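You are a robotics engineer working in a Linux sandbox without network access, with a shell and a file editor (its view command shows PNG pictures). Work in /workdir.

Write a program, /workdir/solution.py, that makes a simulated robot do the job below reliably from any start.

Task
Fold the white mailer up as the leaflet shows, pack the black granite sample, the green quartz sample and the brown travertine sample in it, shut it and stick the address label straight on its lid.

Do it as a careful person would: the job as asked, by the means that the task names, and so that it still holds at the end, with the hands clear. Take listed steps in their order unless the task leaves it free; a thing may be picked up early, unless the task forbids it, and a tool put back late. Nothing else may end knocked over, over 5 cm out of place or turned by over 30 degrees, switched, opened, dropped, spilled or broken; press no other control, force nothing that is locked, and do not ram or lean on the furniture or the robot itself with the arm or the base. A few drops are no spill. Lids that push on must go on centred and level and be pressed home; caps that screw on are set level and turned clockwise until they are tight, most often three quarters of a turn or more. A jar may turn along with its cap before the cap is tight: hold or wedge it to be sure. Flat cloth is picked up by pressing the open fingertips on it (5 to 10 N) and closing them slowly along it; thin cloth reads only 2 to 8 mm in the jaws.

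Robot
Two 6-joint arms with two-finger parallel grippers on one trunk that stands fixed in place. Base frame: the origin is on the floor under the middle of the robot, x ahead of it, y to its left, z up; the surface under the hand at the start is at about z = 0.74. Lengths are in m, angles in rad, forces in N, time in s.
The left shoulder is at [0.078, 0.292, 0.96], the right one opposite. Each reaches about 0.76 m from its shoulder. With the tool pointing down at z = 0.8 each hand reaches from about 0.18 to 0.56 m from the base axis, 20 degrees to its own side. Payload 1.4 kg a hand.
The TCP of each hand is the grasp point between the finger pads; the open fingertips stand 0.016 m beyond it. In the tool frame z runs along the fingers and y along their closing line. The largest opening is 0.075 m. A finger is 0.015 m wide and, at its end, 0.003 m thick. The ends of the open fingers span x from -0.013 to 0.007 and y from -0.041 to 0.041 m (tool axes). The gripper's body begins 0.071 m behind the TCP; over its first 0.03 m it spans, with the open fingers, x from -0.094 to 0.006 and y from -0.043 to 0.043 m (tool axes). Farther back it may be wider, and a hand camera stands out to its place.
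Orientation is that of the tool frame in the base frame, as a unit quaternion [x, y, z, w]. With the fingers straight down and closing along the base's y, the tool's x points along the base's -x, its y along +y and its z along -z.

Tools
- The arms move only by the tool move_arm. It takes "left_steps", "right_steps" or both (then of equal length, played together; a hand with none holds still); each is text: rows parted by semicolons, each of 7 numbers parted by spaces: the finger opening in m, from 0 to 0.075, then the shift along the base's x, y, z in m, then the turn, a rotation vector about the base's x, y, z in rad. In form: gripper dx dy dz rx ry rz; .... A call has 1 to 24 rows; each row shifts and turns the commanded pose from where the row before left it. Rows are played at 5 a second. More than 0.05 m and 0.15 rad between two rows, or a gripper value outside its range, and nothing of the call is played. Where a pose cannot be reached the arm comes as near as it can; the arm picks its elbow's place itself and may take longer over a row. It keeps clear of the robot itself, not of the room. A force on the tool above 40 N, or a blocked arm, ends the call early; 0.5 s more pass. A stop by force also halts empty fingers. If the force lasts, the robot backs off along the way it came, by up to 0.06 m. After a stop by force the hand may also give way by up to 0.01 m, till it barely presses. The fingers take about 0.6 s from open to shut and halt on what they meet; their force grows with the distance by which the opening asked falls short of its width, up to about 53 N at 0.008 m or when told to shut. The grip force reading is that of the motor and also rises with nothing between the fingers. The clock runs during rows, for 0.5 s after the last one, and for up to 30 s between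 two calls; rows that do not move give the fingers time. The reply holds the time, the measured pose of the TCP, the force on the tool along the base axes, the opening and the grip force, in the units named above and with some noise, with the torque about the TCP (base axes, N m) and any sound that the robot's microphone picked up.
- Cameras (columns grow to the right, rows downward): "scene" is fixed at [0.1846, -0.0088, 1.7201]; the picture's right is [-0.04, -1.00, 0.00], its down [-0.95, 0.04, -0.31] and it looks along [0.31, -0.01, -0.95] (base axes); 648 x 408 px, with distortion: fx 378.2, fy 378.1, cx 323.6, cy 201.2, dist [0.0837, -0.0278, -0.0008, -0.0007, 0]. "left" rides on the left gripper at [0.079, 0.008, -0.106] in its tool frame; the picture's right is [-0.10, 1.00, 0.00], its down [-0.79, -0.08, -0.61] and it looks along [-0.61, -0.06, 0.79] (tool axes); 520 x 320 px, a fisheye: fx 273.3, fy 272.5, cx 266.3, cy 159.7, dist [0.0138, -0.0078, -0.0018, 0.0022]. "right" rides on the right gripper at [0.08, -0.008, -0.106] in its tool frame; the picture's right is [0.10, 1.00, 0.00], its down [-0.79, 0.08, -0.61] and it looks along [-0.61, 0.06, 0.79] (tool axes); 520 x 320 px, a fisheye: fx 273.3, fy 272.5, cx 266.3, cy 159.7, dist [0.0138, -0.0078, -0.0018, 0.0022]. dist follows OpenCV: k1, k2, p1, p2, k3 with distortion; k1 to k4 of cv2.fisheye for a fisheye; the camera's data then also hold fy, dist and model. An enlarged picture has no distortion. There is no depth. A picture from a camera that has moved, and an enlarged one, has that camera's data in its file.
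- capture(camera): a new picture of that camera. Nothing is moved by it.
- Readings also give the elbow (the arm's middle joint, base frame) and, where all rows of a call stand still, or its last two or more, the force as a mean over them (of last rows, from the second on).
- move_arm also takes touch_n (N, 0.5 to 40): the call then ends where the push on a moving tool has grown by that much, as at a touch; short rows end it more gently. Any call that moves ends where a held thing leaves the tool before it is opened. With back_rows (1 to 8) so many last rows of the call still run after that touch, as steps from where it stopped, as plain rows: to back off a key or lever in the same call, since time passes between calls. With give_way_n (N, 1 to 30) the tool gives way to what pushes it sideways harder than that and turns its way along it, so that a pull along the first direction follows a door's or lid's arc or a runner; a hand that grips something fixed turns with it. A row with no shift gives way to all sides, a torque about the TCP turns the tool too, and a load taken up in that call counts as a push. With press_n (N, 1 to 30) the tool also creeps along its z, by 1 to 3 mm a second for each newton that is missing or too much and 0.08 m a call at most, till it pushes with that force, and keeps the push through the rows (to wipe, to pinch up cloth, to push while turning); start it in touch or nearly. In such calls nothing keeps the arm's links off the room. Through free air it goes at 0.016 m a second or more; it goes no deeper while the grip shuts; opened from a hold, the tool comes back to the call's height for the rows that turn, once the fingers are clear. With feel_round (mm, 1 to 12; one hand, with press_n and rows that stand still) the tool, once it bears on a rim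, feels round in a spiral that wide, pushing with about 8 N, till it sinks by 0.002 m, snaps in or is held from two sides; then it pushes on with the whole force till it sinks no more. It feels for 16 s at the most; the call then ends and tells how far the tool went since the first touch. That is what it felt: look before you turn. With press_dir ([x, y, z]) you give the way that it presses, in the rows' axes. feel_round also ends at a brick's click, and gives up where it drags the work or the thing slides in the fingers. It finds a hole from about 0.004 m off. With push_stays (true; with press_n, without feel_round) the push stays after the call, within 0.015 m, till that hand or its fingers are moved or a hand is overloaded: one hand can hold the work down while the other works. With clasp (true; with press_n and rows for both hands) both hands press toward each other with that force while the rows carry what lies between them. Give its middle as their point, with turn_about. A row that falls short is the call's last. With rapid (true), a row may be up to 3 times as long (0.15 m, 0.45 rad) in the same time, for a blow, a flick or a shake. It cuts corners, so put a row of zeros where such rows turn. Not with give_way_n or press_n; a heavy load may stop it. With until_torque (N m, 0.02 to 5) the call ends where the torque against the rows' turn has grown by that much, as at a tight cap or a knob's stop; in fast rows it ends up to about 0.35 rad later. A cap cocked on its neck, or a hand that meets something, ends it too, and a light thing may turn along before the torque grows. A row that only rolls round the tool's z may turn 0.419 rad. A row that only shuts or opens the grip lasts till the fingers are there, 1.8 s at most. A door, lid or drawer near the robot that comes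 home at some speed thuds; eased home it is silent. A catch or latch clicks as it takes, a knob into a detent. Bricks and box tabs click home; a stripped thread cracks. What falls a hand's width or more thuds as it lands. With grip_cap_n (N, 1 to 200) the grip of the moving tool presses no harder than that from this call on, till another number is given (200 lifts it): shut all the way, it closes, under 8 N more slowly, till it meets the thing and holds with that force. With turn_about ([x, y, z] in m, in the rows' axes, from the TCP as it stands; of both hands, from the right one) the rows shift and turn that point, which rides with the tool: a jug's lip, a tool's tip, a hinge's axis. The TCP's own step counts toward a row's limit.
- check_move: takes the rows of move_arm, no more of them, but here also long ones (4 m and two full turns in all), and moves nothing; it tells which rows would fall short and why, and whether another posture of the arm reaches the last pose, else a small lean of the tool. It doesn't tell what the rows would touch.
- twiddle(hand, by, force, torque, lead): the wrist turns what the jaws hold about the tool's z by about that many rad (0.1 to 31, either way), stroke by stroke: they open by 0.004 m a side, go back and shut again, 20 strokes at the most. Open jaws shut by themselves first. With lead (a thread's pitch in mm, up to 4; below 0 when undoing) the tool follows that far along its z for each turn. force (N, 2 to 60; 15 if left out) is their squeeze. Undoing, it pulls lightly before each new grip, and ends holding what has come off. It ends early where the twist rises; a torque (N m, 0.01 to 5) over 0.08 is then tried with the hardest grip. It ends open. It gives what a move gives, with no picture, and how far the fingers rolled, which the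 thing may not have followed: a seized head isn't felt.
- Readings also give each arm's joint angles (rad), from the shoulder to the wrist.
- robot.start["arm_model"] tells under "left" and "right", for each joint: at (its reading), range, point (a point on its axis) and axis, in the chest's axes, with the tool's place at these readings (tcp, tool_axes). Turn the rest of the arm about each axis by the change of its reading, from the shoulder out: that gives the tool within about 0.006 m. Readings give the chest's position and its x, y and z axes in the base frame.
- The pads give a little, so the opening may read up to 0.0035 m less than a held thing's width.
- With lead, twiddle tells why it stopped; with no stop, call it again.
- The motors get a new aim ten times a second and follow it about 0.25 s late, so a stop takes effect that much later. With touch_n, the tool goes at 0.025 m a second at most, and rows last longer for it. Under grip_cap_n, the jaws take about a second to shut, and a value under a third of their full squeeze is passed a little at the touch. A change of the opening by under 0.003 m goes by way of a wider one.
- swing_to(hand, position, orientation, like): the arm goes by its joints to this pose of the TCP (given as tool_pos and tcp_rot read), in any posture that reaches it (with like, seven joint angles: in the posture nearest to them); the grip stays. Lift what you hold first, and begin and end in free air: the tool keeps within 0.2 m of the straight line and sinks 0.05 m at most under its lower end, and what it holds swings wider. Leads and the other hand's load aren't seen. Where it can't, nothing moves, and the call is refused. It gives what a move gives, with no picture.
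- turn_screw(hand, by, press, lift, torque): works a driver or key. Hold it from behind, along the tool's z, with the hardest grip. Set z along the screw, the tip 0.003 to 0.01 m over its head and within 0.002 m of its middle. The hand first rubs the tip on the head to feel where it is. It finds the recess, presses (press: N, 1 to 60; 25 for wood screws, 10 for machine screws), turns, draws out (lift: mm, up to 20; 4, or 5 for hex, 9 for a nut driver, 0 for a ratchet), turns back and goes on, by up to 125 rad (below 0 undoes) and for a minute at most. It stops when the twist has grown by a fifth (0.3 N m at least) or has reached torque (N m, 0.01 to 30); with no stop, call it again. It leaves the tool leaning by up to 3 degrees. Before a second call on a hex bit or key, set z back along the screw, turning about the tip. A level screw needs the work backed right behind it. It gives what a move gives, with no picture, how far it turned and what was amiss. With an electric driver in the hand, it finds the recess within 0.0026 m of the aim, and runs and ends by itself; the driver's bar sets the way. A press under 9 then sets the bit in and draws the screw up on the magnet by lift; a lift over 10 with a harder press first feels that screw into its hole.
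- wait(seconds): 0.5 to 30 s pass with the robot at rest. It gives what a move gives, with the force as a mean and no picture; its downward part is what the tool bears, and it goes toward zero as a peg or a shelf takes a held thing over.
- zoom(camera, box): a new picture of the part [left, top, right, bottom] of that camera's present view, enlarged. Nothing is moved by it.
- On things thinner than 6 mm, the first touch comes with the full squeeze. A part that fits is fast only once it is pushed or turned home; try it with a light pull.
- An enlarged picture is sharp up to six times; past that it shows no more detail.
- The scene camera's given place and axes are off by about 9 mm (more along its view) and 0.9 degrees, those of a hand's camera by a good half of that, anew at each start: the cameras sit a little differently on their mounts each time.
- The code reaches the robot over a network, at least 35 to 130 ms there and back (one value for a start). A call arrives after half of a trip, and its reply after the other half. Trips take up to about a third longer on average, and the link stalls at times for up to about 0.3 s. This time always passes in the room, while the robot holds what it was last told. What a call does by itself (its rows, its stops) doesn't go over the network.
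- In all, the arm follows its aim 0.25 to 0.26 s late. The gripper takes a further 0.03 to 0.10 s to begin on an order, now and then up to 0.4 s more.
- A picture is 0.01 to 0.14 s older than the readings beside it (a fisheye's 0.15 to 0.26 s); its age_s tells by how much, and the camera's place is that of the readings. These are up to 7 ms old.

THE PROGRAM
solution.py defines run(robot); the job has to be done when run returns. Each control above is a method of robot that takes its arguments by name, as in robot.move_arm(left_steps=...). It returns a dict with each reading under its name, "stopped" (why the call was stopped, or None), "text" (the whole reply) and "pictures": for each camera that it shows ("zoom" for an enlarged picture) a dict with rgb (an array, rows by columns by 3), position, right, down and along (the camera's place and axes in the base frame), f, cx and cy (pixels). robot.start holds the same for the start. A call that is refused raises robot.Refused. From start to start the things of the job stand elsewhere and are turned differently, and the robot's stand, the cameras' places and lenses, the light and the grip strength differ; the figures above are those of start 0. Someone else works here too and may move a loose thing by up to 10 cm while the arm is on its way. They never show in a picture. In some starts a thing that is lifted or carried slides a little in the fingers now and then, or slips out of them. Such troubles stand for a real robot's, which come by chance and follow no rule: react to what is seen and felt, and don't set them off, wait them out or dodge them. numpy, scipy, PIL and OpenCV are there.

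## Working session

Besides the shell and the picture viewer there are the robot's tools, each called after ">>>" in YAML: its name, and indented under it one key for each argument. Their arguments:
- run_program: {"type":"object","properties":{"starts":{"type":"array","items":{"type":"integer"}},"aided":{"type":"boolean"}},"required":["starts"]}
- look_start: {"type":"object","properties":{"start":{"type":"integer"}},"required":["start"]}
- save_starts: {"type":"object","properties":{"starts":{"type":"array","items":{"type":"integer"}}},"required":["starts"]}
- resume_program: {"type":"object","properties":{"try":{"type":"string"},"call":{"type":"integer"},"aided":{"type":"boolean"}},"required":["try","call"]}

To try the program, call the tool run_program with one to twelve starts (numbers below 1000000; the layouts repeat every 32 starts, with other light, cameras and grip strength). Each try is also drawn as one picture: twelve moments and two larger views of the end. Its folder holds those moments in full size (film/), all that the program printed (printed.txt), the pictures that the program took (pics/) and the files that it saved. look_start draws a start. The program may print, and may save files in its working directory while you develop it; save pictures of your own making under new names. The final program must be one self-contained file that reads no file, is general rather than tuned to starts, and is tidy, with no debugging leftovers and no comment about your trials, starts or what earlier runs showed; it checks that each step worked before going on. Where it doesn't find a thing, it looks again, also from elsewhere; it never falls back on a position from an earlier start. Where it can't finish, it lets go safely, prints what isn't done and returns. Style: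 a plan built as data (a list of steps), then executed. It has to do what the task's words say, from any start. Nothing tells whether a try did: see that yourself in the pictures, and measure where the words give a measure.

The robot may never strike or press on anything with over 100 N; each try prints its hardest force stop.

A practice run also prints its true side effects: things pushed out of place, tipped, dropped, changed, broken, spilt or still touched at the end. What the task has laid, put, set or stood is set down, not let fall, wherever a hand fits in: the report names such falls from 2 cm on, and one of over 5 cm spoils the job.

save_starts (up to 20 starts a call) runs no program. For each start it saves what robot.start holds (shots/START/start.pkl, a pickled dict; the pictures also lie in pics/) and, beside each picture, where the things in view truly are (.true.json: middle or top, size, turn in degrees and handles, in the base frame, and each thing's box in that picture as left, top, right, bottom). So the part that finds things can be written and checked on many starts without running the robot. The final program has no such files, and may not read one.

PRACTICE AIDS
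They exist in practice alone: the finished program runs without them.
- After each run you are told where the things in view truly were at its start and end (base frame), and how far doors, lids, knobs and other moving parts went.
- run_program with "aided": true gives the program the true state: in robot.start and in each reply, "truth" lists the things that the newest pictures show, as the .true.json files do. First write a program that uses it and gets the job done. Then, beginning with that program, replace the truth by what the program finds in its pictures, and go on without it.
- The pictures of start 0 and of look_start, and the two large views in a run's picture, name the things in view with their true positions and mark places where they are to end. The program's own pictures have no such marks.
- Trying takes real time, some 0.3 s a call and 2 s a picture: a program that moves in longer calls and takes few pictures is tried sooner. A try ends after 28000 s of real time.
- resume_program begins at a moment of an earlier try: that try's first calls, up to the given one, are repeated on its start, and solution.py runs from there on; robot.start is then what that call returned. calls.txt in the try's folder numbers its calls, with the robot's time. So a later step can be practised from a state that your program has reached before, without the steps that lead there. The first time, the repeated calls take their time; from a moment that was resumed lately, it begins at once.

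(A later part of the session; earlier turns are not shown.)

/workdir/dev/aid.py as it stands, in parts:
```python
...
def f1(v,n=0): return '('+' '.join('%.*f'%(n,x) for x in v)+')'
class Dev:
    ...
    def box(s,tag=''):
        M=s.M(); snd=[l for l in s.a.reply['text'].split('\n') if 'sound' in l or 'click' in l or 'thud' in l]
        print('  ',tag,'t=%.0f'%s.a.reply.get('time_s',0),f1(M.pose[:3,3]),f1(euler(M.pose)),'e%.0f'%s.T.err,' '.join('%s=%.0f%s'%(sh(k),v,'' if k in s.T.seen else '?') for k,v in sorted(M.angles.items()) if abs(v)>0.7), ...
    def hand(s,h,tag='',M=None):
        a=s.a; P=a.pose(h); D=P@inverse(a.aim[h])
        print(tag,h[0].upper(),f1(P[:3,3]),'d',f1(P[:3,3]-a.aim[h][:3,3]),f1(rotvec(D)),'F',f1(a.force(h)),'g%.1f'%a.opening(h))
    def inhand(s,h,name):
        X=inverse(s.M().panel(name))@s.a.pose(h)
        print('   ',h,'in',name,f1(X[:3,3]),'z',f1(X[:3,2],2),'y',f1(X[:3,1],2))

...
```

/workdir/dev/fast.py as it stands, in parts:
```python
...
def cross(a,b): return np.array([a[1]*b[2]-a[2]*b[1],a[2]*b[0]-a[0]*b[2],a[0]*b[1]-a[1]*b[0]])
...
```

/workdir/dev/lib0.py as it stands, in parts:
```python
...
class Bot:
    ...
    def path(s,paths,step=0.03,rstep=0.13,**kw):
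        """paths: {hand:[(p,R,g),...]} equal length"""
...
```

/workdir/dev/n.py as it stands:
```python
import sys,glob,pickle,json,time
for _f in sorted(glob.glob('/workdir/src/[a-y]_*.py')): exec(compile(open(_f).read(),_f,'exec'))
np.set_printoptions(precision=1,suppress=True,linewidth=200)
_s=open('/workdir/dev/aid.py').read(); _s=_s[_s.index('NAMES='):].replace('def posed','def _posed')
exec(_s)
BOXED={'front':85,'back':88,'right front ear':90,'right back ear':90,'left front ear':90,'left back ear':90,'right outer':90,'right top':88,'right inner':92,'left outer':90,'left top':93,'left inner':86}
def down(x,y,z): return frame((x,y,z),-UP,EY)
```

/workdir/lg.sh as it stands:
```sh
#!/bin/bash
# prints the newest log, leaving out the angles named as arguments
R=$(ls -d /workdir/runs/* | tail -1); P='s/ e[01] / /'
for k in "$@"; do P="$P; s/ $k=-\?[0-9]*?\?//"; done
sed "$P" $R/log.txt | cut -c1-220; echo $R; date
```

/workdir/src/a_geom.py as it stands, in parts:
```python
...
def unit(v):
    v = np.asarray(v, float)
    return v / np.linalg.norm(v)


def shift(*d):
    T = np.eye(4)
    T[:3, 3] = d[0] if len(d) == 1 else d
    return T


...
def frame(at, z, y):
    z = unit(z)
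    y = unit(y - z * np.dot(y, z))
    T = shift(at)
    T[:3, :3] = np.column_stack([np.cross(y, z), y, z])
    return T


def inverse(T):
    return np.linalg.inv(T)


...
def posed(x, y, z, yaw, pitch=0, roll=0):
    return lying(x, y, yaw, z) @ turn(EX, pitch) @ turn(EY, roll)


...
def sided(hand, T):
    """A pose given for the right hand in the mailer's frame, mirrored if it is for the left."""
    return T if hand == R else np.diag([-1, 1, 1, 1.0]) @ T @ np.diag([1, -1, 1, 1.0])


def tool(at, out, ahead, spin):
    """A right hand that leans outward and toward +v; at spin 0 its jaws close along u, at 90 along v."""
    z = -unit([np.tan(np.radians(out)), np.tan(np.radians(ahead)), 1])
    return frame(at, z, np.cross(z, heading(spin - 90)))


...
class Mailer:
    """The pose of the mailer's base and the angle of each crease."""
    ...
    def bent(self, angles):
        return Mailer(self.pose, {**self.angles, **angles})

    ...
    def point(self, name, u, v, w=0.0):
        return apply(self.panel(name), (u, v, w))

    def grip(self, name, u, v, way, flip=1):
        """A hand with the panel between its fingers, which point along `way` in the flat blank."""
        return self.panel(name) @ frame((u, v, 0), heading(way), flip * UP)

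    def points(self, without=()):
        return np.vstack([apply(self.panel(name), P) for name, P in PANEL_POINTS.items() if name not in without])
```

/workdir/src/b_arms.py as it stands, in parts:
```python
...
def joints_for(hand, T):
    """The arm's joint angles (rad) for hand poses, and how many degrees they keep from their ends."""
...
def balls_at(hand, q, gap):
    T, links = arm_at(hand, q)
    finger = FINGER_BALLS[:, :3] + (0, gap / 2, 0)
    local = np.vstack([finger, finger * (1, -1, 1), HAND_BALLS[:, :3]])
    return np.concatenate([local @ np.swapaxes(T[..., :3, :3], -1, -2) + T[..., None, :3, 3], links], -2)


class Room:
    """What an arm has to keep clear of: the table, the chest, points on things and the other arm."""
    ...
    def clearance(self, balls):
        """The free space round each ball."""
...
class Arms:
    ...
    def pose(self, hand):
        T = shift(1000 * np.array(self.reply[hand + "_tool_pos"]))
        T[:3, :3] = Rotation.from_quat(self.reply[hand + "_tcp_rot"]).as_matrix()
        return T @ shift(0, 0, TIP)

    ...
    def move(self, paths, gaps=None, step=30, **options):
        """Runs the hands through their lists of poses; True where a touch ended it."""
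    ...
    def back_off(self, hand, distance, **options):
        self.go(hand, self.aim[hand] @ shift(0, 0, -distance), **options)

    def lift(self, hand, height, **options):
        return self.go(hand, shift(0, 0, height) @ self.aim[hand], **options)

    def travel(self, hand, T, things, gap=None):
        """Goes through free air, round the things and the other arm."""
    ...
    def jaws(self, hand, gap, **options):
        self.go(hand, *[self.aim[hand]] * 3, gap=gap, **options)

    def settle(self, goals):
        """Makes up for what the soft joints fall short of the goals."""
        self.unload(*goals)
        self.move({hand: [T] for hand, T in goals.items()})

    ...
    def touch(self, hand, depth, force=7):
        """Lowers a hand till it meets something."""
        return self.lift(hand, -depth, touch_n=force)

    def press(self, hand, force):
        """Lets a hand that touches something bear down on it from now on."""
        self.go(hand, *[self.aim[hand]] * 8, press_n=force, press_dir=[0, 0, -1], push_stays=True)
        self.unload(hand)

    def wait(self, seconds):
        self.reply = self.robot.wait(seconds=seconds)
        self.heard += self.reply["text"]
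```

```bash
cd /workdir; cat dev/s032.py dev/s042.py dev/s044.py dev/s051.py dev/s055.py dev/s056.py
```

```text
import sys; sys.path.insert(0,'/workdir/dev')
from s030 import *
def tool(h,at,out,fwd,spin):
    z=-unit([np.tan(np.radians(out)),np.tan(np.radians(fwd)),1]); T=frame(at,z,np.cross(z,heading(spin-90)))
    if h==L: T=np.diag([-1,1,1,1.])@T@np.diag([1,-1,1,1.])
    return T
def setdown(D,B):
    a=D.a; G=GL(Mailer(B,{'left outer':8,'left top':9,'left inner':9}))
    a.swing({L:shift(0,0,150)@G}); a.go(L,shift(0,0,10)@G,step=15); a.settle({L:G}); D.box('down'); a.jaws(L,30); a.go(L,a.aim[L]@shift(0,0,-55),step=15); a.go(L,shift(0,0,100)@a.aim[L]); D.box('let go')
def hold(D,h,M,u=35,v=0,out=35,fwd=0,spin=70):
    a=D.a; H=M.pose@tool(h,(u,v,1.5),out,fwd,spin); U=shift(0,0,110)@H
    a.swing({h:U},{h:0}); a.go(h,shift(0,0,20)@H); a.settle({h:shift(0,0,20)@H}); a.go(h,shift(0,0,-30)@a.aim[h],touch_n=7); a.press(h,18); D.hand(h,'hold')
EAR={'front':((32,-12,-60),(25,0,-60),(22,18,-60)),'back':((45,0,-20),(38,-12,-40),(30,-25,-60))}
def ear(D,h,end,peak=140,wait=8):
    a=D.a; M=D.M(); n='%s %s ear'%(h,end); j=-1 if end=='front' else 1; w0=M.angles[end]
    def P(ang,w=-5,r=120):
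        wall=np.interp(ang,(0,20,60,100),(w0,w0+12,w0+12,w0))
        m=Mailer(np.eye(4),M.angles).bent({n:ang,end:wall}); p0,p1=(m.point(n,SIDE[h]*r,j*x,w)*[SIDE[h],1,1] for x in (57,100))
        tip=p0+(p1-p0)*max((12-p0[2])/(p1[2]-p0[2]),0.2)
        return M.pose@tool(h,tip,*[np.interp(ang,(0,75,150),c) for c in zip(*EAR[end])])
    S=P(0,-16); U=shift(0,0,30)@S@shift(0,0,-70); a.swing({h:U},{h:0}); a.go(h,shift(0,0,10)@S); a.settle({h:S}); D.hand(h,'at ear'); off=shift((a.aim[h]-S)[:3,3])
    for angs in ((0,20),(40,),(60,80),(100,120),(peak,)):
        a.go(h,*[off@P(x) for x in angs],step=12); D.box(n+str(angs)); D.hand(h)
    D.r.wait(seconds=wait)
    a.go(h,*[off@P(x) for x in (115,90,65,50)],step=15); a.go(h,shift(0,0,30)@off@P(45,-12)@shift(0,0,-70)); D.box('rest')
import sys; sys.path.insert(0,'/workdir/dev')
from s034 import *
def wall(D,h,w0,force=20,wait=8):
    a=D.a; M=D.M(); n='front'; keys=(45,90,150); ori=((-35,10,-37,80),(-35,30,-40,65),(-35,25,-25,40))
    def P(ang,w=-5):
        u,*o=[np.interp(ang,keys,c) for c in zip(*ori)]
        return M.pose@tool(h,Mailer(np.eye(4),{n:ang}).point(n,u,-119,w),*o)
    S=P(w0,-20); U=shift(0,0,60)@S
    a.swing({h:U},{h:0}); a.go(h,S); D.hand(h,'at wall'); D.box()
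    for angs in ((w0,w0+15),(105,),(115,128)):
        a.go(h,*[P(x) for x in angs],step=12); D.box(n+str(angs)); D.hand(h)
    for x in (138,146,152,158,164,170):
        a.go(h,P(x),step=4); D.box(n+str(x)); D.hand(h)
        if a.force(h)[2]>force: break
    D.r.wait(seconds=wait); D.box('held')
    a.go(h,*[P(x) for x in (135,115,95,80)],step=15); a.go(h,P(75,-20)); a.go(h,shift(0,0,60)@a.aim[h]); D.box('rest')
def ear(D,h,end,e0=0,peak=145,wait=8):
    a=D.a; M=D.M(); n='%s %s ear'%(h,end); j=-1 if end=='front' else 1; w0=M.angles[end]
    def P(ang,w=-5,r=120):
        wall=np.interp(ang,(0,20,60,100),(w0,min(w0+12,93),min(w0+12,93),w0))
        m=Mailer(np.eye(4),M.angles).bent({n:ang,end:wall}); p0,p1=(m.point(n,SIDE[h]*r,j*x,w)*[SIDE[h],1,1] for x in (57,100))
        tip=p0+(p1-p0)*max((14-p0[2])/(p1[2]-p0[2]),0.2)
        return M.pose@tool(h,tip,*[np.interp(ang,(0,75,150),c) for c in zip(*EAR[end])])
    S=P(e0,-16); U=shift(0,0,30)@S@shift(0,0,-70); a.swing({h:U},{h:0}); a.go(h,shift(0,0,20)@S); a.settle({h:shift(0,0,20)@S}); off=shift((a.aim[h]-shift(0,0,20)@S)[:3,3]); D.hand(h,'at ear')
    a.go(h,off@S)
    for angs in ((e0,20),(40,),(60,80),(100,120),(peak,)):
        a.go(h,*[off@P(x) for x in angs],step=12); D.box(n+str(angs))
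    D.r.wait(seconds=wait)
    a.go(h,*[off@P(x) for x in (115,90,65,50)],step=15); a.go(h,shift(0,0,30)@off@P(45,-12)@shift(0,0,-70)); D.box('rest')
import sys; sys.path.insert(0,'/workdir/dev')
from s042 import *
def hover(D,h,T,up=25,gap=None,high=100):
    a=D.a; a.swing({h:shift(0,0,high)@T},None if gap is None else {h:gap}); U=shift(0,0,up)@T; a.go(h,U); a.settle({h:U}); return shift((a.aim[h]-U)[:3,3])
def backup(D,h,w0):
    a=D.a; M=D.M()
    def G(th,e=86): return M.pose@tool(h,Mailer(np.eye(4),{'back':th,'right back ear':e}).point('right back ear',108,95,0),0,max(-44,-44+(92-th)*0.8),0)
    off=hover(D,h,G(w0),55,22); a.go(h,off@G(w0),step=12); a.jaws(h,0,grip_cap_n=30); D.box('gripped ear')
    for th in (w0+12,85,95,103):
        a.go(h,off@G(th,89),step=6); D.box('th %d'%th); D.hand(h)
def straddle(D,h):
    a=D.a; M=D.M(); H=M.pose@tool(h,(85,-3,1.5),0,-29,0)
    off=hover(D,h,H,80,34,130); a.go(h,off@shift(0,0,15)@H,step=15); D.box('around'); a.go(h,off@shift(0,0,-20)@H,touch_n=7); a.press(h,16); D.box('straddle'); D.hand(h)
def clamp(D,h,force=10):
    a=D.a; M=D.M(); H=M.pose@tool(h,(80.5,-3,1.5),0,-29,0)
    a.go(h,shift(0,0,12)@a.aim[h]); a.unload(h); a.go(h,shift(0,0,6)@H); a.settle({h:shift(0,0,5)@H}); a.jaws(h,0,grip_cap_n=force); a.jaws(h,0); D.box('shut'); a.go(h,shift(0,0,-25)@a.aim[h],touch_n=7); a.press(h,18); D.box('clamped'); D.hand(h); print(a.reply[h+'_gripper_force'])
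def frontup(D,h,w0):
    a=D.a; M=D.M()
    def P(ang,w=-5): return M.pose@tool(h,Mailer(np.eye(4),{'front':ang}).point('front',25,-116,w),40,-35,60)
    off=hover(D,h,P(w0,-20),25,0,70); a.go(h,off@P(w0,-20))
    for x in (85,92,100):
        a.go(h,off@P(x),step=6); D.box('front %d'%x); D.hand(h)
    a.go(h,off@P(70,-15)); a.go(h,shift(0,0,70)@a.aim[h]); D.box('front left')
def roll(D,h,v=-5):
    a=D.a; M=D.M()
    def Q(u,hh,lean,g=75): return M.pose@sided(h,tool(R,(u,v,hh),lean,-25,0)@shift(0,-g/2,0))
    S=Q(190,92,30); a.swing({h:S@shift(0,-30,-70)},{h:75}); a.go(h,S@shift(0,-30,0),S); a.settle({h:S}); off=shift((a.aim[h]-S)[:3,3]); D.box('outside')
    for x in ((125,122,25),(88,132,20),(55,125,20),(33,106,20),(22,80,20)):
        a.go(h,off@Q(*x),step=12); D.box(str(x))
    for th,lean,g in ((200,12,75),(220,5,58),(235,0,44),(248,0,32),(258,0,22)):
        u,hh=80+57*np.cos(np.radians(th))-2,79+57*np.sin(np.radians(th))
        a.go(h,off@Q(u,hh,lean,g),gap=g,step=8,grip_cap_n=25); D.box('th %d'%th)
    for g in (14,10,5):
        a.go(h,*[off@Q(80-g/2,23,0,g)]*3,gap=g,step=8); D.box('g %d'%g); D.hand(h)
    a.go(h,*[off@Q(65,23,0,30)]*3,gap=30); D.box('open'); a.go(h,shift(0,0,100)@a.aim[h]); D.box('done'); D.r.capture(camera=h)
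import sys; sys.path.insert(0,'/workdir/dev')
from s047 import *
from mon import monitor
def backup(D,h,w0,e0=78):
    a=D.a; M=D.M()
    def G(th,e=94,spin=0): return M.pose@tool(h,Mailer(np.eye(4),{'back':th,'right back ear':e}).point('right back ear',106,101,0),0,max(-50,-50+(92-th)*0.9),spin)
    off=hover(D,h,G(w0,(e0+90)/2),50,32); a.go(h,off@G(w0,(e0+90)/2),step=12); a.go(h,*[off@G(w0,94)]*4,gap=0,grip_cap_n=200); D.box('gripped ear'); D.hand(h)
    for th in (w0+12,85,92,97):
        a.go(h,off@G(th),step=6); D.box('th %d'%th); D.hand(h)
def brace(D,h,w0,t=45,pa=12):
    a=D.a; M=D.M()
    def G(th,dz=0,u=83):
        p=Mailer(np.eye(4),{'front':th,'right front ear':90}).point('right front ear',80+pa,-125.5,0); p[0]=u
        return M.pose@shift(0,0,dz)@tool(h,p,0,-t,0)@shift(-6,0,84)
    off=hover(D,h,G(w0,0,86),65,36,120); a.go(h,off@G(w0,15,86),step=15); D.box('around'); D.hand(h)
    a.go(h,off@G(w0,-20,86),touch_n=7); D.box('landed'); D.hand(h); print('  landed at',f1((a.pose(h)-G(w0,0,86))[:3,3]))
    S=a.aim[h]@inverse(G(w0,0,86))
    for th in (w0+10,88,93):
        a.go(h,S@G(th,0,83),step=4,press_n=10,press_dir=[0,0,-1]); D.box('drag %d'%th); D.hand(h); print('   ',f1((inverse(D.M().pose)@a.pose(h))[:3,3]))
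    a.press(h,14); D.box('pressing'); D.hand(h)
def shut(D,h):
    a=D.a; a.jaws(h,0); D.box('shut'); a.press(h,16); D.box('braced'); D.hand(h)
def seat(D,h,off):
    a=D.a; M=D.M()
    def Q(hh,t=25,v=-5): return off@M.pose@tool(h,(80,v,hh),0,-t,0)
    for g in (16,12,10,7):
        a.go(h,*[Q(23)@shift(0,0,0)]*3,gap=g); D.box('g %d'%g); D.hand(h)
import sys; sys.path.insert(0,'/workdir/dev')
from s051 import *
def seat(D,h,off):
    a=D.a; M=D.M()
    def Q(hh,t=32,v=6): return off@M.pose@tool(h,(80,v,hh),0,-t,0)
    a.go(h,*[Q(25,25,-5)]*2,gap=14,grip_cap_n=200); a.go(h,*[Q(25,25,-5)]*4,gap=0); D.box('squeezed'); D.hand(h)
    a.go(h,Q(25),Q(25),gap=11,step=8); D.box('guide'); a.go(h,Q(-5),touch_n=7); D.box('touch'); D.hand(h)
    a.press(h,18); D.box('pressed'); D.hand(h)
import sys; sys.path.insert(0,'/workdir/dev')
from s055 import *
def saloon(D,h,peak=160,wait=6):
    a=D.a; M=D.M()
    def P(al,r=40):
        b=np.radians(al-90); return M.pose@tool(h,(80-r*np.sin(b)+7*np.cos(b),0,42),42,-10,90), min(75,2*(54-r*np.cos(b)-6*np.sin(b)))
    S,g=P(50); off=hover(D,h,S,45,28,90); a.go(h,off@S); D.box('at ears')
    for al in ((70,90,105),(120,135),(150,),(peak,)):
        T,G=zip(*[P(x) for x in al]); a.go(h,*[off@t for t in T],gap=[max(28,g) for g in G],step=8); D.box('saloon %s'%(al,)); D.hand(h)
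    D.r.wait(seconds=wait)
    T,G=zip(*[P(x) for x in (150,135,120,105,90,70)]); a.go(h,*[off@t for t in T],gap=[max(28,g) for g in G],step=8); a.go(h,shift(0,0,60)@a.aim[h]); D.box('ears rest')
def raise_side(D,h,top=102):
    a=D.a; M=D.M(); g=60
    def P(s,hh,lean,skew,yaw,cx=-6):
        return M.pose@sided(h,mir(shift(-237.3+s,0,hh-1.5)@turn(EY,-lean)@turn(UP,-yaw)@turn(EX,skew)@frame((0,0,0),-UP,-EX)@shift(-cx,-g/2,0)))
    a.swing({h:P(-14,110,12,-4,10)},{h:g}); a.go(h,P(-14,15,12,-4,10)); a.settle({h:P(-14,15,12,-4,10)}); o=(a.aim[h]-P(-14,15,12,-4,10))[:3,3]; a.go(h,shift(0,0,-30)@a.aim[h],touch_n=6)
    z0=(a.pose(h)-P(-14,0,12,-4,10))[2,3]; S=shift(o[0],o[1],z0); print('z0',z0,o)
    a.go(h,*[S@P(*x) for x in [(20,-1,12,-4,10),(23,30,12,-4,10)]],step=6); D.box('lift')
    a.go(h,*[S@P(*x) for x in [(23,30,12,30,10),(23,30,12,30,-10),(23,30,25,0,-10,6),(23,30,45,0,0,6),(35,35,50,0,0,6)]],step=14); D.box('walk')
    def Q(phi,lean,r=118): return M.pose@sided(h,tool(R,(83+r*np.cos(np.radians(phi))+3,0,r*np.sin(np.radians(phi))),lean,-min(25,phi/3),0)@shift(0,g/2,0))
    for phi,lean in ((30,50),(45,45),(60,40),(75,30),(90,20),(102,10)):
        if phi<=top: a.go(h,Q(phi,lean),step=15); D.box('phi %d'%phi)
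    D.r.wait(seconds=4); a.go(h,Q(80,25),Q(60,40),Q(45,45),step=15); a.go(h,a.aim[h]@shift(0,0,-60)); D.box('raised')
def loose(D,h,v=-5):
    a=D.a; M=D.M()
    def Q(u,hh,lean,g=75,o=0): return M.pose@sided(h,tool(R,(u,v,hh),lean,-25,0)@shift(0,-g/2-o,0))
    S=Q(200,85,30,75,30); a.swing({h:S@shift(0,0,-70)},{h:75}); a.go(h,S); a.settle({h:S}); off=shift((a.aim[h]-S)[:3,3]); a.go(h,off@Q(200,85,30)); D.box('outside'); D.hand(h)
    for x in ((125,122,25),(88,132,20),(55,125,20),(33,106,20),(22,80,20)):
        a.go(h,off@Q(*x),step=12); D.box(str(x))
    for th,lean,g in ((200,12,75),(220,5,58),(235,0,44),(248,0,32),(254,0,24)):
        u,hh=80+57*np.cos(np.radians(th))-2,79+57*np.sin(np.radians(th))
        a.go(h,off@Q(u,hh,lean,g),gap=g,step=8,grip_cap_n=25); D.box('th %d'%th)
    D.hand(h); return off
```

```bash
cd /workdir; cat > dev/s074.py <<'E'
import sys; sys.path.insert(0,'/workdir/dev')
from n import *
def wedge(M,h,la,f,s,r,out=42,u=0,wa=4,wb=4,open_to=None,slope=None):
    m=M.bent({'lid':la,'flap':f}).at(np.eye(4)); A=m.point('lid',u,128.5+s,-wa); B=m.point('flap',u,233+r,-wb)
    if open_to: B=A+open_to*np.array([0,-np.cos(np.radians(slope)),np.sin(np.radians(slope))])
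    y=unit(B-A); d=np.cross(EX,y); z=np.cos(np.radians(out))*d*np.sign(-d[2])-np.sin(np.radians(out))*EX
    T=frame((A+B)/2,z,y)
    if T[0,0]<0: T=frame((A+B)/2,z,-y)
    return M.pose@sided(h,T),min(75,np.linalg.norm(B-A))
PSI={L:42,R:56}
def WG(M,h,r=44,s=76):
    k=SIDE[h]; return M.grip(h+' wing',k*(72.3+r),128.5+s,(180+PSI[h]) if h==R else -PSI[h],k)
def preflap(D,peak=66):
    a=D.a; M=D.M()
    def G(f): return M.bent({'lid':0,'flap':f}).grip('flap',42,268,215,1)
    S=G(0)@shift(0,0,-60); a.travel(R,S,M.points(),30); a.settle({R:S}); a.go(R,G(0)); a.jaws(R,0,grip_cap_n=200); D.box('flap gripped'); D.inhand(R,'flap')
    a.go(R,*[shift(0,0,-2)@G(f) for f in (10,20,30,40,50,58,peak)],step=12); D.box('twist'); D.hand(R); a.wait(4)
    a.go(R,*[G(f) for f in (55,45,35)],step=12); a.jaws(R,30); a.back_off(R,60); D.box('pre-folded')
def wings(D,la=40):
    a=D.a; M=D.M()
    def W(th,lid,dz=0): m=M.bent({'left wing':th,'right wing':th,'lid':lid}); return {h:shift(0,0,dz)@WG(m,h) for h in SIDE}
    S={h:T@shift(0,0,-65) for h,T in W(0,0).items()}
    for h in SIDE: a.travel(h,S[h],M.points(),30)
    a.settle(S)
    def go(*xs,gap=None,step=12):
        Ws=[W(*x) for x in xs]; a.move({h:[w[h] for w in Ws] for h in SIDE},None if gap is None else {L:gap,R:gap},step); D.box(str(xs[-1])); D.hand(L); D.hand(R)
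    go((0,0)); go((0,0),(0,0),(0,0),gap=0)
    go((15,0,-2),(30,0,-4),(45,0,-4),(60,0,-4),(75,0,-4),(94,0,-4)); go((94,6,-4),(94,12,-4),(94,20,-4)); go((94,30,-4)); go((94,la,-4)); a.wait(3)
WEDGE=[(42,40,84,55),(42,55,84,55),(42,70,80,54),(43,85,76,53),(44,100,72,51),(45,112,70,50),(46,120,70,49),(52,120,70,48),(58,116,70,46),(63,112,70,43)]
def STOP(M,h,back=0): return M.pose@sided(h,tool((0,60+back,52),38,8,0))
def tuck(D,h=R):
    a=D.a; o=OTHER[h]
    a.jaws(h,20); a.back_off(h,55); M=D.M(); D.box('first off')
    S,g=wedge(M,h,M.angles['lid'],40,80,55,open_to=2,slope=8); U=M.pose@shift(0,18,12)@inverse(M.pose)@S; a.travel(h,U,M.points(),g); a.settle({h:U}); a.go(h,S); D.box('on lid'); D.hand(h)
    a.jaws(o,20); a.back_off(o,55); M=D.M(); D.box('second off')
    U=STOP(M,o,22); a.travel(o,U,M.points(),0); a.settle({o:U}); a.go(o,STOP(M,o,2)); D.box('stop'); D.hand(o)
    a.go(h,*[wedge(M,h,42,40,82,55,open_to=x,slope=s_)[0] for x,s_ in ((10,20),(25,28),(50,28))],gap=[10,25,50],step=8); D.box('opened')
    for x in WEDGE:
        T,g=wedge(M,h,*x); a.go(h,T,gap=g,step=6); D.box(str(x)); D.hand(h)
    for la,sl in ((66,-3),(74,0),(82,3),(87,5)):
        T,g=wedge(M,h,la,90,72,40,open_to=75,slope=sl); a.go(h,T,gap=g,step=6); D.box(str(la))
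    D.hand(h); a.back_off(o,60); a.touch(h,25,9); D.box('touch'); D.hand(h); a.press(h,14); D.box('pressed'); a.wait(8)
    a.lift(h,60,step=6); D.box('off'); a.wait(5); D.box('later')
if __name__=='__main__':
    for P in (posed(415,-65,741.5,-93),posed(450,0,741.5,-90)):
        M=Mailer(P,{**BOXED,'left wing':88,'right wing':88})
        for h in SIDE:
            o=OTHER[h]; out=[]
            for x in WEDGE:
                T,g=wedge(M,h,*x); q,sp=joints_for(h,T); q2,sp2=joints_for(o,STOP(M,o))
                m=M.bent({'lid':x[0],'flap':x[1]}); b2=balls_at(o,q2,0); b=balls_at(h,q,g)
                out.append('%d/g%d/c%d/a%d'%(sp,g,Room(m.points()).clearance(b)[FINGERS:].min(),Room(np.zeros((1,3)),b2).clearance(b).min()))
            print(h,*out,'stop',int(sp2),f1(Room(m.points()).clearance(b2)[:10]))
            m=M.bent({'lid':40,'flap':36,'left wing':94,'right wing':94}); q2,sp2=joints_for(o,WG(m,o)); T,g=wedge(M,h,40,40,80,55,open_to=2,slope=8); q,sp=joints_for(h,T)
            print('  on lid',sp,sp2,Room(np.zeros((1,3)),balls_at(o,q2,0)).clearance(balls_at(h,q,g)).min())
E
python dev/s074.py; sed -n '290,296p' runs/061_start12/calls.txt | cut -c1-150; grep -n "stone" runs/061_start12/log.txt | tail -3
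```

```text
left 17/g74/c50/a49 35/g72/c46/a54 49/g70/c40/a57 60/g67/c35/a57 64/g61/c30/a54 63/g55/c26/a54 58/g50/c25/a53 52/g49/c25/a51 50/g50/c27/a51 49/g50/c29/a51 stop 22 (0 1 13 2 23 11 39 23 46 89)
  on lid 23.38400456750702 17.75651461293961 59.33507535950264
right 27/g74/c50/a49 43/g72/c46/a56 50/g70/c40/a56 55/g67/c35/a56 49/g61/c30/a53 43/g55/c26/a53 38/g50/c25/a53 32/g49/c25/a52 30/g50/c27/a52 29/g50/c29/a51 stop -4 (1 -1 11 -0 21 3 35 9 38 71)
  on lid 41.75438941624731 8.000427349501322 73.89057469566957
left 18/g74/c50/a48 37/g72/c46/a51 52/g70/c40/a55 56/g67/c35/a54 60/g61/c30/a52 59/g55/c26/a51 54/g50/c25/a52 48/g49/c25/a52 46/g50/c27/a52 45/g50/c29/a51 stop -5 (-1 -2 10 -1 19 8 35 21 43 73)
  on lid 24.37458816708417 33.55349146965693 59.33507535950264
right 18/g74/c50/a48 37/g72/c46/a51 52/g70/c40/a55 56/g67/c35/a54 60/g61/c30/a52 59/g55/c26/a51 54/g50/c25/a52 48/g49/c25/a52 46/g50/c27/a52 45/g50/c29/a51 stop -5 (1 -2 9 -2 19 1 33 8 36 70)
  on lid 24.374588167084113 0.6411573797036425 73.89057469567092
290 534.1 s move_arm
291 535.5 s move_arm
292 537.2 s move_arm
293 538.6 s move_arm
294 541.4 s move_arm
295 541.5 s capture
296 545.0 s move_arm
11:   stone t=492 (415 -65 742) (-93 0 0) e0 back=88? flap=1 front=85 LBE=90 LFE=90 LI=86 LO=90 LT=93 LW=-1 lid=-1 RBE=90? RFE=89? RI=91? RO=90? RT=88?
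18:   stone t=517 (415 -65 742) (-93 0 0) e0 back=88? flap=1 front=85 LBE=90 LFE=90 LI=86 LO=90 LT=93 LW=-1 lid=-1 RBE=90? RFE=89? RI=91? RO=90? RT=88?
25:   stone t=541 (415 -65 742) (-93 0 0) e0 back=88? flap=1 front=85 LBE=90 LFE=90 LI=86 LO=90 LT=93 LW=-1 lid=-1 RBE=90? RFE=89? RI=91? RO=90? RT=88?
```

```bash
cd /workdir; sed -i 's/tool((0,60+back,52),38,8,0)/tool((0,61+back,52),45,0,0)/; s/f1(Room(m.points()).clearance(b2)\[:10\])/f1(Room(m.points()).clearance(b2)[:10]),Room(m.points()).clearance(b2)[FINGERS:].min()/' dev/s074.py; python dev/s074.py | grep -o "stop.*"; cat > solution.py <<'E'
import sys; sys.path.insert(0,'/workdir/dev')
from s074 import *
@guarded
def run(D):
    a=D.a; D.T.M=M=Mailer(posed(415,-65,741.5,-93),BOXED); a.gap[L]=56
    D.hand(L); D.hand(R); preflap(D); wings(D); tuck(D); a.travel(R,down(300,-300,950),D.M().points()); D.r.capture(camera='scene')
E
```

```text
stop 40 (1 -0 12 -1 21 7 35 18 41 72) 7.835080194767599
stop 14 (2 -0 12 -0 21 -1 33 3 34 68) 7.835080194767592
stop 13 (1 -0 12 -1 21 7 35 18 41 72) 7.835080194767475
stop 13 (2 -0 12 -0 21 -1 33 3 34 68) 7.835080194767475
```

>>> resume_program:
  try: "061_start12"
  call: 294
  aided: true

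```text
start 12: the program ran to its end; ended at 668 s after 56 calls; force stops 0; side effects: none; picture: runs/074_start12/film.png
truly, at the start (base frame, m): white mailer middle [0.388, -0.075, 0.741], turned -77.0 degrees; black granite sample middle [0.343, 0.238, 0.748], turned 100.0 degrees; white mailer inside top [0.392, -0.074, 0.743], turned -77.0 degrees; green quartz sample middle [0.49, 0.26, 0.748], turned -29.0 degrees; brown travertine sample middle [0.6, 0.201, 0.748], turned 55.0 degrees; address label middle [0.621, -0.328, 0.8], turned -96.0 degrees; white mailer front wall middle [0.299, -0.095, 0.741], turned to -0.0 degrees (shut 90.0, open 0.0); white mailer left inner wall middle [0.342, 0.122, 0.741], turned to 0.0 degrees (shut 90.0, open 0.0); white mailer left wall top middle [0.351, 0.083, 0.741], turned to 0.0 degrees (shut 90.0, open 0.0); white mailer right front ear middle [0.323, -0.197, 0.741], turned to -0.0 degrees (shut 90.0, open 0.0); white mailer left front ear middle [0.277, 0.006, 0.741], turned to -0.0 degrees (shut 90.0, open 0.0); white mailer left outer wall middle [0.361, 0.043, 0.741], turned to -0.0 degrees (shut 90.0, open 0.0); white mailer right outer wall middle [0.415, -0.193, 0.741], turned to -0.0 degrees (shut 90.0, open 0.0); white mailer left back ear middle [0.452, 0.047, 0.741], turned to 0.0 degrees (shut 90.0, open 0.0); white mailer back wall middle [0.477, -0.054, 0.741], turned to -0.0 degrees (shut 90.0, open 0.0); white mailer right wall top middle [0.424, -0.233, 0.741], turned to 0.0 degrees (shut 90.0, open 0.0)
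truly, at the end (base frame, m): white mailer middle [0.413, -0.06, 0.741], turned -101.0 degrees; black granite sample middle [0.415, -0.054, 0.751], turned 78.0 degrees; green quartz sample middle [0.415, -0.057, 0.767], turned -102.0 degrees; brown travertine sample middle [0.419, -0.06, 0.783], turned 78.0 degrees; address label middle [0.621, -0.328, 0.8], turned -96.0 degrees; white mailer left wall top middle [0.428, 0.019, 0.816], turned to 92.8 degrees (shut 90.0, open 0.0); white mailer left lid wing middle [0.422, 0.013, 0.808], turned to 88.9 degrees (shut 90.0, open 0.0); white mailer lid middle [0.416, -0.06, 0.834], turned to 69.3 degrees (shut 90.0, open 0.0); white mailer left inner wall middle [0.428, 0.015, 0.779], turned to 86.7 degrees (shut 90.0, open 0.0); white mailer left outer wall middle [0.429, 0.022, 0.779], turned to 89.6 degrees (shut 90.0, open 0.0); white mailer back wall middle [0.465, -0.07, 0.779], turned to 91.0 degrees (shut 90.0, open 0.0); white mailer left front ear middle [0.396, 0.025, 0.78], turned to 89.5 degrees (shut 90.0, open 0.0); white mailer front wall middle [0.356, -0.048, 0.778], turned to 84.7 degrees (shut 90.0, open 0.0); white mailer tuck flap middle [0.335, -0.044, 0.849], turned to 24.9 degrees (shut 90.0, open 0.0); white mailer right lid wing middle [0.393, -0.13, 0.808], turned to 88.5 degrees (shut 90.0, open 0.0); white mailer right wall top middle [0.397, -0.138, 0.817], turned to 88.1 degrees (shut 90.0, open 0.0)
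truly, parts that move: white mailer front wall turns from 90 (shut) to 0 (open) degrees: -0 at the start, -0 to 85.2 on the way, 84.7 at the end; white mailer left inner wall turns from 90 (shut) to 0 (open) degrees: 0 at the start, 0 to 86.7 on the way, 86.7 at the end; white mailer left wall top turns from 90 (shut) to 0 (open) degrees: 0 at the start, 0 to 92.9 on the way, 92.8 at the end; white mailer right front ear turns from 90 (shut) to 0 (open) degrees: -0 at the start, -0 to 89.5 on the way, 89.5 at the end; white mailer left front ear turns from 90 (shut) to 0 (open) degrees: -0 at the start, -0 to 89.5 on the way, 89.5 at the end; white mailer left outer wall turns from 90 (shut) to 0 (open) degrees: -0 at the start, -0 to 89.6 on the way, 89.6 at the end; white mailer right outer wall turns from 90 (shut) to 0 (open) degrees: -0 at the start, -0 to 89.6 on the way, 89.6 at the end; white mailer left back ear turns from 90 (shut) to 0 (open) degrees: 0 at the start, 0 to 0 on the way, 0 at the end
```

```bash
cd /workdir; ./lg.sh RBE RFE RI RO RT LBE LFE LI LO LT back
```

```text
 L (363 137 904) d (0 0 0) (0 0 -0) F (1 -2 0) g56.4
 R (300 -330 950) d (0 0 0) (0 0 -0) F (-0 -0 0) g29.7
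   flap gripped t=549 (410 -63 742) (-95 0 0) flap=-5 front=85? LW=-1
    right in flap (40 268 -4) z (-0.82 -0.57 -0.02) y (0.04 -0.09 1.00)
   twist t=556 (409 -64 742) (-94 0 0) flap=68 front=85? LW=-1 lid=-2
 R (446 -106 945) d (4 2 11) (-0 -3 0) F (-1 -1 4) g2.2
   pre-folded t=566 (409 -62 742) (-95 0 0) flap=35 front=85? LW=-1 lid=-2
   (0, 0) t=574 (409 -62 742) (-95 0 0) flap=35 front=85? LW=-1 lid=-2
 L (478 49 893) d (-0 0 1) (-0 -0 -0) F (-0 0 0) g30.5
 R (461 -183 892) d (1 -0 1) (0 0 0) F (1 -0 -0) g30.0
   (0, 0) t=576 (409 -63 742) (-94 0 0) flap=35 front=85? LW=-1 RW=5
 L (479 49 892) d (0 0 -0) (-0 -0 -0) F (4 -0 1) g1.9
 R (462 -183 891) d (2 -1 -1) (-0 -0 0) F (-3 -0 -0) g1.9
   (94, 0, -4) t=584 (418 -64 750) (-93 -5 -2) flap=31 front=85? LW=93 lid=6 RW=91
 L (439 4 897) d (8 -1 7) (-1 -3 1) F (4 4 1) g1.9
 R (434 -126 899) d (14 6 10) (2 -3 0) F (-8 -8 10) g3.8
   (94, 20, -4) t=586 (416 -55 743) (-98 -1 -1) flap=31 front=85? LW=94 lid=20 RW=91
 L (414 10 879) d (6 2 8) (-2 -2 1) F (4 2 3) g1.9
 R (407 -121 881) d (11 9 10) (4 -3 -0) F (-7 -4 8) g4.1
   (94, 30, -4) t=587 (421 -53 742) (-95 0 0) flap=31 front=85? LW=96 lid=29 RW=89
 L (403 11 867) d (5 3 8) (-2 -2 2) F (9 1 3) g1.9
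 R (394 -121 868) d (8 9 8) (3 -2 -0) F (-7 -4 5) g4.1
   (94, 40, -4) t=588 (421 -52 742) (-95 0 0) flap=31? front=85? LW=96 lid=29? RW=89
 L (394 13 852) d (3 4 7) (-2 -1 1) F (7 4 6) g1.9
 R (385 -121 853) d (5 8 7) (3 -1 1) F (-6 -2 4) g3.8
   first off t=594 (416 -54 742) (-97 0 0) flap=31 front=85? LW=97 lid=38 RW=88
   on lid t=604 (416 -55 742) (-98 0 0) flap=31 front=85 LW=97 lid=38 RW=88
 R (436 -54 885) d (7 2 2) (0 -2 -0) F (5 -1 2) g1.6
   second off t=607 (416 -55 742) (-97 0 0) flap=31 front=85 LW=88 lid=38 RW=88
   stop t=617 (416 -55 742) (-97 0 0) flap=31 front=85? LW=88 lid=38 RW=88
 L (480 -63 795) d (1 -0 2) (-0 -0 0) F (6 -2 -2) g0.0
   opened t=620 (388 -54 742) (-106 0 0) flap=31 front=85? LW=88 lid=36 RW=88
   (42, 40, 84, 55) t=622 (388 -54 742) (-106 0 0) flap=41 front=85? LW=88 lid=36 RW=88
 R (391 -50 897) d (3 2 0) (0 -0 0) F (4 1 0) g74.0
   (42, 55, 84, 55) t=624 (388 -54 742) (-106 0 0) flap=48 front=85? LW=88 lid=41 RW=88
 R (386 -48 893) d (-1 4 3) (1 1 0) F (3 1 2) g74.2
   (42, 70, 80, 54) t=626 (388 -54 742) (-106 0 0) flap=52 front=85 LW=88 lid=50 RW=88
 R (386 -48 884) d (-4 4 3) (1 2 0) F (2 1 4) g71.3
   (43, 85, 76, 53) t=628 (388 -54 742) (-106 0 0) flap=41 front=85 LW=89 lid=63 RW=89
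 R (386 -48 873) d (-7 4 1) (1 2 0) F (1 0 3) g67.5
   (44, 100, 72, 51) t=629 (401 -56 742) (-104 0 0) flap=39 front=85 LW=89 lid=71 RW=89
 R (394 -49 865) d (-5 4 1) (1 2 1) F (0 -0 2) g61.6
   (45, 112, 70, 50) t=631 (411 -59 742) (-103 0 0) flap=39 front=85 LW=89 lid=77 RW=89
 R (396 -49 859) d (-7 5 -1) (1 2 1) F (0 0 2) g55.6
   (46, 120, 70, 49) t=632 (412 -60 742) (-101 0 0) flap=38 front=85 LW=89 lid=80 RW=89
 R (405 -52 858) d (-1 2 0) (1 0 0) F (1 1 0) g50.8
   (52, 120, 70, 48) t=634 (412 -60 742) (-101 0 0) flap=38 front=85 LW=89 lid=81 RW=89
 R (407 -51 857) d (5 3 6) (1 -1 -0) F (-0 -1 3) g49.4
   (58, 116, 70, 46) t=635 (412 -60 742) (-101 0 0) flap=38 front=85 LW=89 lid=86 RW=89
 R (404 -50 852) d (7 2 7) (1 -2 -1) F (1 -1 4) g49.4
   (63, 112, 70, 43) t=636 (412 -60 742) (-101 0 0) flap=31 front=85 LW=89 lid=87 RW=89
 R (403 -49 850) d (9 3 10) (1 -3 -0) F (1 -2 5) g49.4
   66 t=641 (412 -60 742) (-101 0 0) flap=32 front=85 LW=89 lid=76 RW=89
   74 t=642 (412 -60 742) (-101 0 0) flap=32 front=85 LW=89 lid=76 RW=89
   82 t=643 (412 -60 742) (-101 0 0) flap=32 front=85 LW=89 lid=81 RW=89
   87 t=644 (412 -60 742) (-101 0 0) flap=31 front=85 LW=89 lid=85 RW=89
 R (367 -48 833) d (2 1 3) (0 -1 0) F (-4 -2 6) g74.8
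   touch t=646 (412 -60 742) (-101 0 0) flap=27 front=85 LW=89 lid=86 RW=89
 R (366 -47 833) d (0 0 0) (0 0 -0) F (-1 -1 2) g75.1
   pressed t=648 (413 -60 742) (-101 0 0) flap=14 front=85 LW=89 lid=87 RW=89
   off t=659 (413 -60 742) (-101 0 0) flap=25 front=85 LW=89 lid=69 RW=88
   later t=665 (413 -60 742) (-101 0 0) flap=25 front=85 LW=89 lid=69 RW=88
/workdir/runs/074_start12
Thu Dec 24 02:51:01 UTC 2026
```

```bash
cd /workdir; cat > dev/s075.py <<'E'
import sys; sys.path.insert(0,'/workdir/dev')
from s074 import *
def tuck(D,h=R):
    a=D.a; o=OTHER[h]; M=D.M(); l0=M.angles['lid']; f0=M.angles['flap']
    S,g=wedge(M,h,l0,f0+4,88,52,wa=9,wb=12); U=shift(0,0,15)@S; a.travel(h,U,M.points(),g); a.settle({h:U}); a.go(h,S); D.box('on lid'); D.hand(h)
    a.jaws(o,20); a.back_off(o,55); M=D.M(); D.box('second off')
    U=STOP(M,o,22); a.travel(o,U,M.points(),0); a.settle({o:U}); a.go(o,STOP(M,o,3)); D.box('stop'); D.hand(o)
    for la,f,s,r,wa in ((l0,45,86,54,8),(l0,60,84,54,8),(l0,75,80,54,7),(l0+1,90,76,53,6),(l0+2,102,72,51,5),(l0+3,112,70,50,4),(43,120,70,49,4),(48,120,70,48,4),(53,120,70,48,4),(58,116,70,46,4),(63,112,70,43,4)):
        T,g=wedge(M,h,la,f,s,r,wa=wa); a.go(h,T,gap=g,step=6); D.box(str((int(la),f,int(g)))); D.hand(h)
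    for la,sl in ((66,-3),(74,0),(82,3),(87,5)):
        T,g=wedge(M,h,la,90,72,40,open_to=75,slope=sl); a.go(h,T,gap=g,step=6); D.box(str(la))
    D.hand(h); a.back_off(o,60); a.touch(h,25,9); D.box('touch'); D.hand(h); a.press(h,14); D.box('pressed'); a.wait(8)
    a.lift(h,60,step=6); D.box('off'); a.wait(5); D.box('later')
E
grep -n "" runs/074_start12/calls.txt | sed -n '1,3p;315,330p'; cat > solution.py <<'E'
import sys; sys.path.insert(0,'/workdir/dev')
from s075 import *
@guarded
def run(D):
    a=D.a; D.T.M=M=Mailer(posed(416,-54,741.5,-97),{**BOXED,'lid':38,'flap':31,'left wing':97,'right wing':88}); a.gap[L]=0; a.gap[R]=20
    D.hand(L); D.hand(R); tuck(D); a.travel(R,down(300,-300,950),D.M().points()); D.r.capture(camera='scene')
E
```

```text
1:1 2.0 s move_arm
2:2 4.5 s move_arm
3:3 5.5 s move_arm
315:315 592.1 s wait
316:316 593.5 s move_arm
317:317 594.5 s move_arm
318:318 600.4 s move_arm
319:319 602.9 s move_arm
320:320 603.7 s move_arm
321:321 604.5 s move_arm
322:322 605.9 s move_arm
323:323 606.9 s move_arm
324:324 613.1 s move_arm
325:325 615.5 s move_arm
326:326 616.3 s move_arm
327:327 617.1 s move_arm
328:328 620.1 s move_arm
329:329 621.9 s move_arm
330:330 624.1 s move_arm
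```

>>> resume_program:
  try: "074_start12"
  call: 317
  aided: true

```text
start 12: the program ran to its end; ended at 667 s after 33 calls; force stops 0; side effects: none; picture: runs/075_start12/film.png
truly, at the start (base frame, m): white mailer middle [0.388, -0.075, 0.741], turned -77.0 degrees; black granite sample middle [0.343, 0.238, 0.748], turned 100.0 degrees; white mailer inside top [0.392, -0.074, 0.743], turned -77.0 degrees; green quartz sample middle [0.49, 0.26, 0.748], turned -29.0 degrees; brown travertine sample middle [0.6, 0.201, 0.748], turned 55.0 degrees; address label middle [0.621, -0.328, 0.8], turned -96.0 degrees; white mailer front wall middle [0.299, -0.095, 0.741], turned to -0.0 degrees (shut 90.0, open 0.0); white mailer left inner wall middle [0.342, 0.122, 0.741], turned to 0.0 degrees (shut 90.0, open 0.0); white mailer left wall top middle [0.351, 0.083, 0.741], turned to 0.0 degrees (shut 90.0, open 0.0); white mailer right front ear middle [0.323, -0.197, 0.741], turned to -0.0 degrees (shut 90.0, open 0.0); white mailer left front ear middle [0.277, 0.006, 0.741], turned to -0.0 degrees (shut 90.0, open 0.0); white mailer left outer wall middle [0.361, 0.043, 0.741], turned to -0.0 degrees (shut 90.0, open 0.0); white mailer right outer wall middle [0.415, -0.193, 0.741], turned to -0.0 degrees (shut 90.0, open 0.0); white mailer left back ear middle [0.452, 0.047, 0.741], turned to 0.0 degrees (shut 90.0, open 0.0); white mailer back wall middle [0.477, -0.054, 0.741], turned to -0.0 degrees (shut 90.0, open 0.0); white mailer right wall top middle [0.424, -0.233, 0.741], turned to 0.0 degrees (shut 90.0, open 0.0)
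truly, at the end (base frame, m): white mailer middle [0.42, -0.049, 0.741], turned -94.0 degrees; black granite sample middle [0.423, -0.044, 0.751], turned 86.0 degrees; green quartz sample middle [0.424, -0.046, 0.767], turned -94.0 degrees; brown travertine sample middle [0.428, -0.048, 0.783], turned 86.0 degrees; address label middle [0.621, -0.328, 0.8], turned -96.0 degrees; white mailer lid middle [0.425, -0.049, 0.824], turned to 84.1 degrees (shut 90.0, open 0.0); white mailer left wall top middle [0.425, 0.031, 0.816], turned to 92.8 degrees (shut 90.0, open 0.0); white mailer back wall middle [0.475, -0.052, 0.779], turned to 87.7 degrees (shut 90.0, open 0.0); white mailer left lid wing middle [0.427, 0.023, 0.796], turned to 89.1 degrees (shut 90.0, open 0.0); white mailer left inner wall middle [0.425, 0.028, 0.779], turned to 86.7 degrees (shut 90.0, open 0.0); white mailer left outer wall middle [0.425, 0.035, 0.779], turned to 89.6 degrees (shut 90.0, open 0.0); white mailer left front ear middle [0.392, 0.033, 0.78], turned to 89.4 degrees (shut 90.0, open 0.0); white mailer right lid wing middle [0.417, -0.122, 0.796], turned to 88.4 degrees (shut 90.0, open 0.0); white mailer right wall top middle [0.415, -0.129, 0.817], turned to 88.1 degrees (shut 90.0, open 0.0); white mailer front wall middle [0.363, -0.045, 0.778], turned to 84.3 degrees (shut 90.0, open 0.0); white mailer tuck flap middle [0.34, -0.044, 0.837], turned to -2.0 degrees (shut 90.0, open 0.0)
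truly, parts that move: white mailer front wall turns from 90 (shut) to 0 (open) degrees: -0 at the start, -0 to 85.2 on the way, 84.3 at the end; white mailer left inner wall turns from 90 (shut) to 0 (open) degrees: 0 at the start, 0 to 86.7 on the way, 86.7 at the end; white mailer left wall top turns from 90 (shut) to 0 (open) degrees: 0 at the start, 0 to 92.9 on the way, 92.8 at the end; white mailer right front ear turns from 90 (shut) to 0 (open) degrees: -0 at the start, -0 to 89.4 on the way, 89.4 at the end; white mailer left front ear turns from 90 (shut) to 0 (open) degrees: -0 at the start, -0 to 89.5 on the way, 89.4 at the end; white mailer left outer wall turns from 90 (shut) to 0 (open) degrees: -0 at the start, -0 to 89.6 on the way, 89.6 at the end; white mailer right outer wall turns from 90 (shut) to 0 (open) degrees: -0 at the start, -0 to 89.6 on the way, 89.5 at the end; white mailer left back ear turns from 90 (shut) to 0 (open) degrees: 0 at the start, 0 to 0 on the way, 0 at the end
```

```bash
cd /workdir; ./lg.sh RBE RFE RI RO RT LBE LFE LI LO LT back
```

```text
 L (392 11 853) d (0 0 0) (0 -0 0) F (-0 2 4) g1.9
 R (336 -123 859) d (0 0 0) (-0 0 -0) F (1 1 -1) g20.0
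   on lid t=603 (416 -55 742) (-98 0 0) flap=30 front=85 LW=97 lid=38 RW=88
 R (397 -51 911) d (-0 1 1) (0 0 0) F (2 1 1) g72.4
   second off t=606 (416 -55 742) (-97 0 0) flap=30 front=85 LW=88 lid=36 RW=88
   stop t=617 (416 -55 742) (-97 0 0) flap=30 front=85? LW=88 lid=36 RW=88
 L (479 -63 795) d (-0 -0 1) (-0 -0 -0) F (5 -2 -2) g0.0
   (38, 45, 73) t=620 (415 -55 742) (-97 0 0) flap=47 front=85? LW=88 lid=36 RW=88
 R (397 -50 903) d (4 2 1) (1 -0 0) F (4 0 0) g72.4
   (38, 60, 73) t=622 (415 -55 742) (-97 0 0) flap=56 front=85? LW=88 lid=39 RW=88
 R (395 -50 896) d (2 2 2) (1 0 0) F (3 2 1) g72.4
   (38, 75, 71) t=623 (415 -55 742) (-97 0 0) flap=65 front=85? LW=88 lid=42 RW=88
 R (393 -50 886) d (-3 3 2) (1 1 0) F (2 1 2) g72.6
   (39, 90, 67) t=625 (415 -55 742) (-97 0 0) flap=66 front=85 LW=88 lid=52 RW=88
 R (394 -50 876) d (-5 3 0) (1 2 1) F (2 1 2) g67.5
   (40, 102, 61) t=626 (415 -55 742) (-97 0 0) flap=54 front=85 LW=89 lid=65 RW=89
 R (397 -50 868) d (-5 4 -0) (1 2 0) F (-1 -1 3) g61.8
   (41, 112, 55) t=628 (416 -55 742) (-97 0 0) flap=49 front=85 LW=89 lid=72 RW=89
 R (397 -50 862) d (-8 4 -2) (2 3 1) F (-1 -0 3) g55.9
   (43, 120, 50) t=630 (418 -55 742) (-96 0 0) flap=48 front=85 LW=89 lid=78 RW=89
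 R (394 -50 855) d (-13 4 -5) (1 4 2) F (-6 -1 3) g50.2
   (48, 120, 49) t=631 (418 -55 742) (-96 0 0) flap=48 front=85 LW=89 lid=82 RW=89
 R (391 -49 849) d (-12 4 -6) (1 4 1) F (-3 1 3) g50.2
   (53, 120, 49) t=632 (421 -54 742) (-96 0 0) flap=38 front=85 LW=89 lid=86 RW=89
 R (392 -48 846) d (-9 5 -3) (1 3 1) F (-4 -1 7) g50.0
   (58, 116, 50) t=633 (422 -53 742) (-96 0 0) flap=35 front=85 LW=89 lid=87 RW=89
 R (392 -46 846) d (-5 6 2) (2 2 1) F (-6 -5 11) g50.0
   (63, 112, 50) t=634 (423 -52 742) (-97 0 0) flap=31 front=85 LW=89 lid=88 RW=89
 R (392 -45 846) d (-1 8 7) (2 0 1) F (-8 -7 14) g49.7
   66 t=639 (422 -52 742) (-96 0 0) flap=35 front=84 LW=89 lid=76 RW=89
   74 t=640 (422 -52 742) (-96 0 0) flap=35 front=84 LW=89 lid=79 RW=89
   82 t=641 (422 -52 742) (-96 0 0) flap=35 front=84 LW=89 lid=86 RW=89
   87 t=642 (422 -52 742) (-96 0 0) flap=26 front=84 LW=89 lid=88 RW=89
 R (368 -47 834) d (4 2 4) (1 -1 0) F (-3 -4 6) g74.8
   touch t=645 (420 -49 742) (-94 0 0) flap=12 front=84 LW=89 lid=90 RW=89
 R (367 -45 833) d (0 0 0) (-0 0 0) F (0 -2 2) g74.8
   pressed t=647 (420 -49 742) (-94 0 0) flap=-16 front=84 LW=89 lid=93 RW=88
   off t=658 (420 -49 742) (-94 0 0) flap=-2 front=84 LW=89 lid=84 RW=88?
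   later t=664 (420 -49 742) (-94 0 0) flap=-2 front=84 LW=89 lid=84 RW=88?
/workdir/runs/075_start12
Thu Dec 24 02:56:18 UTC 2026
```

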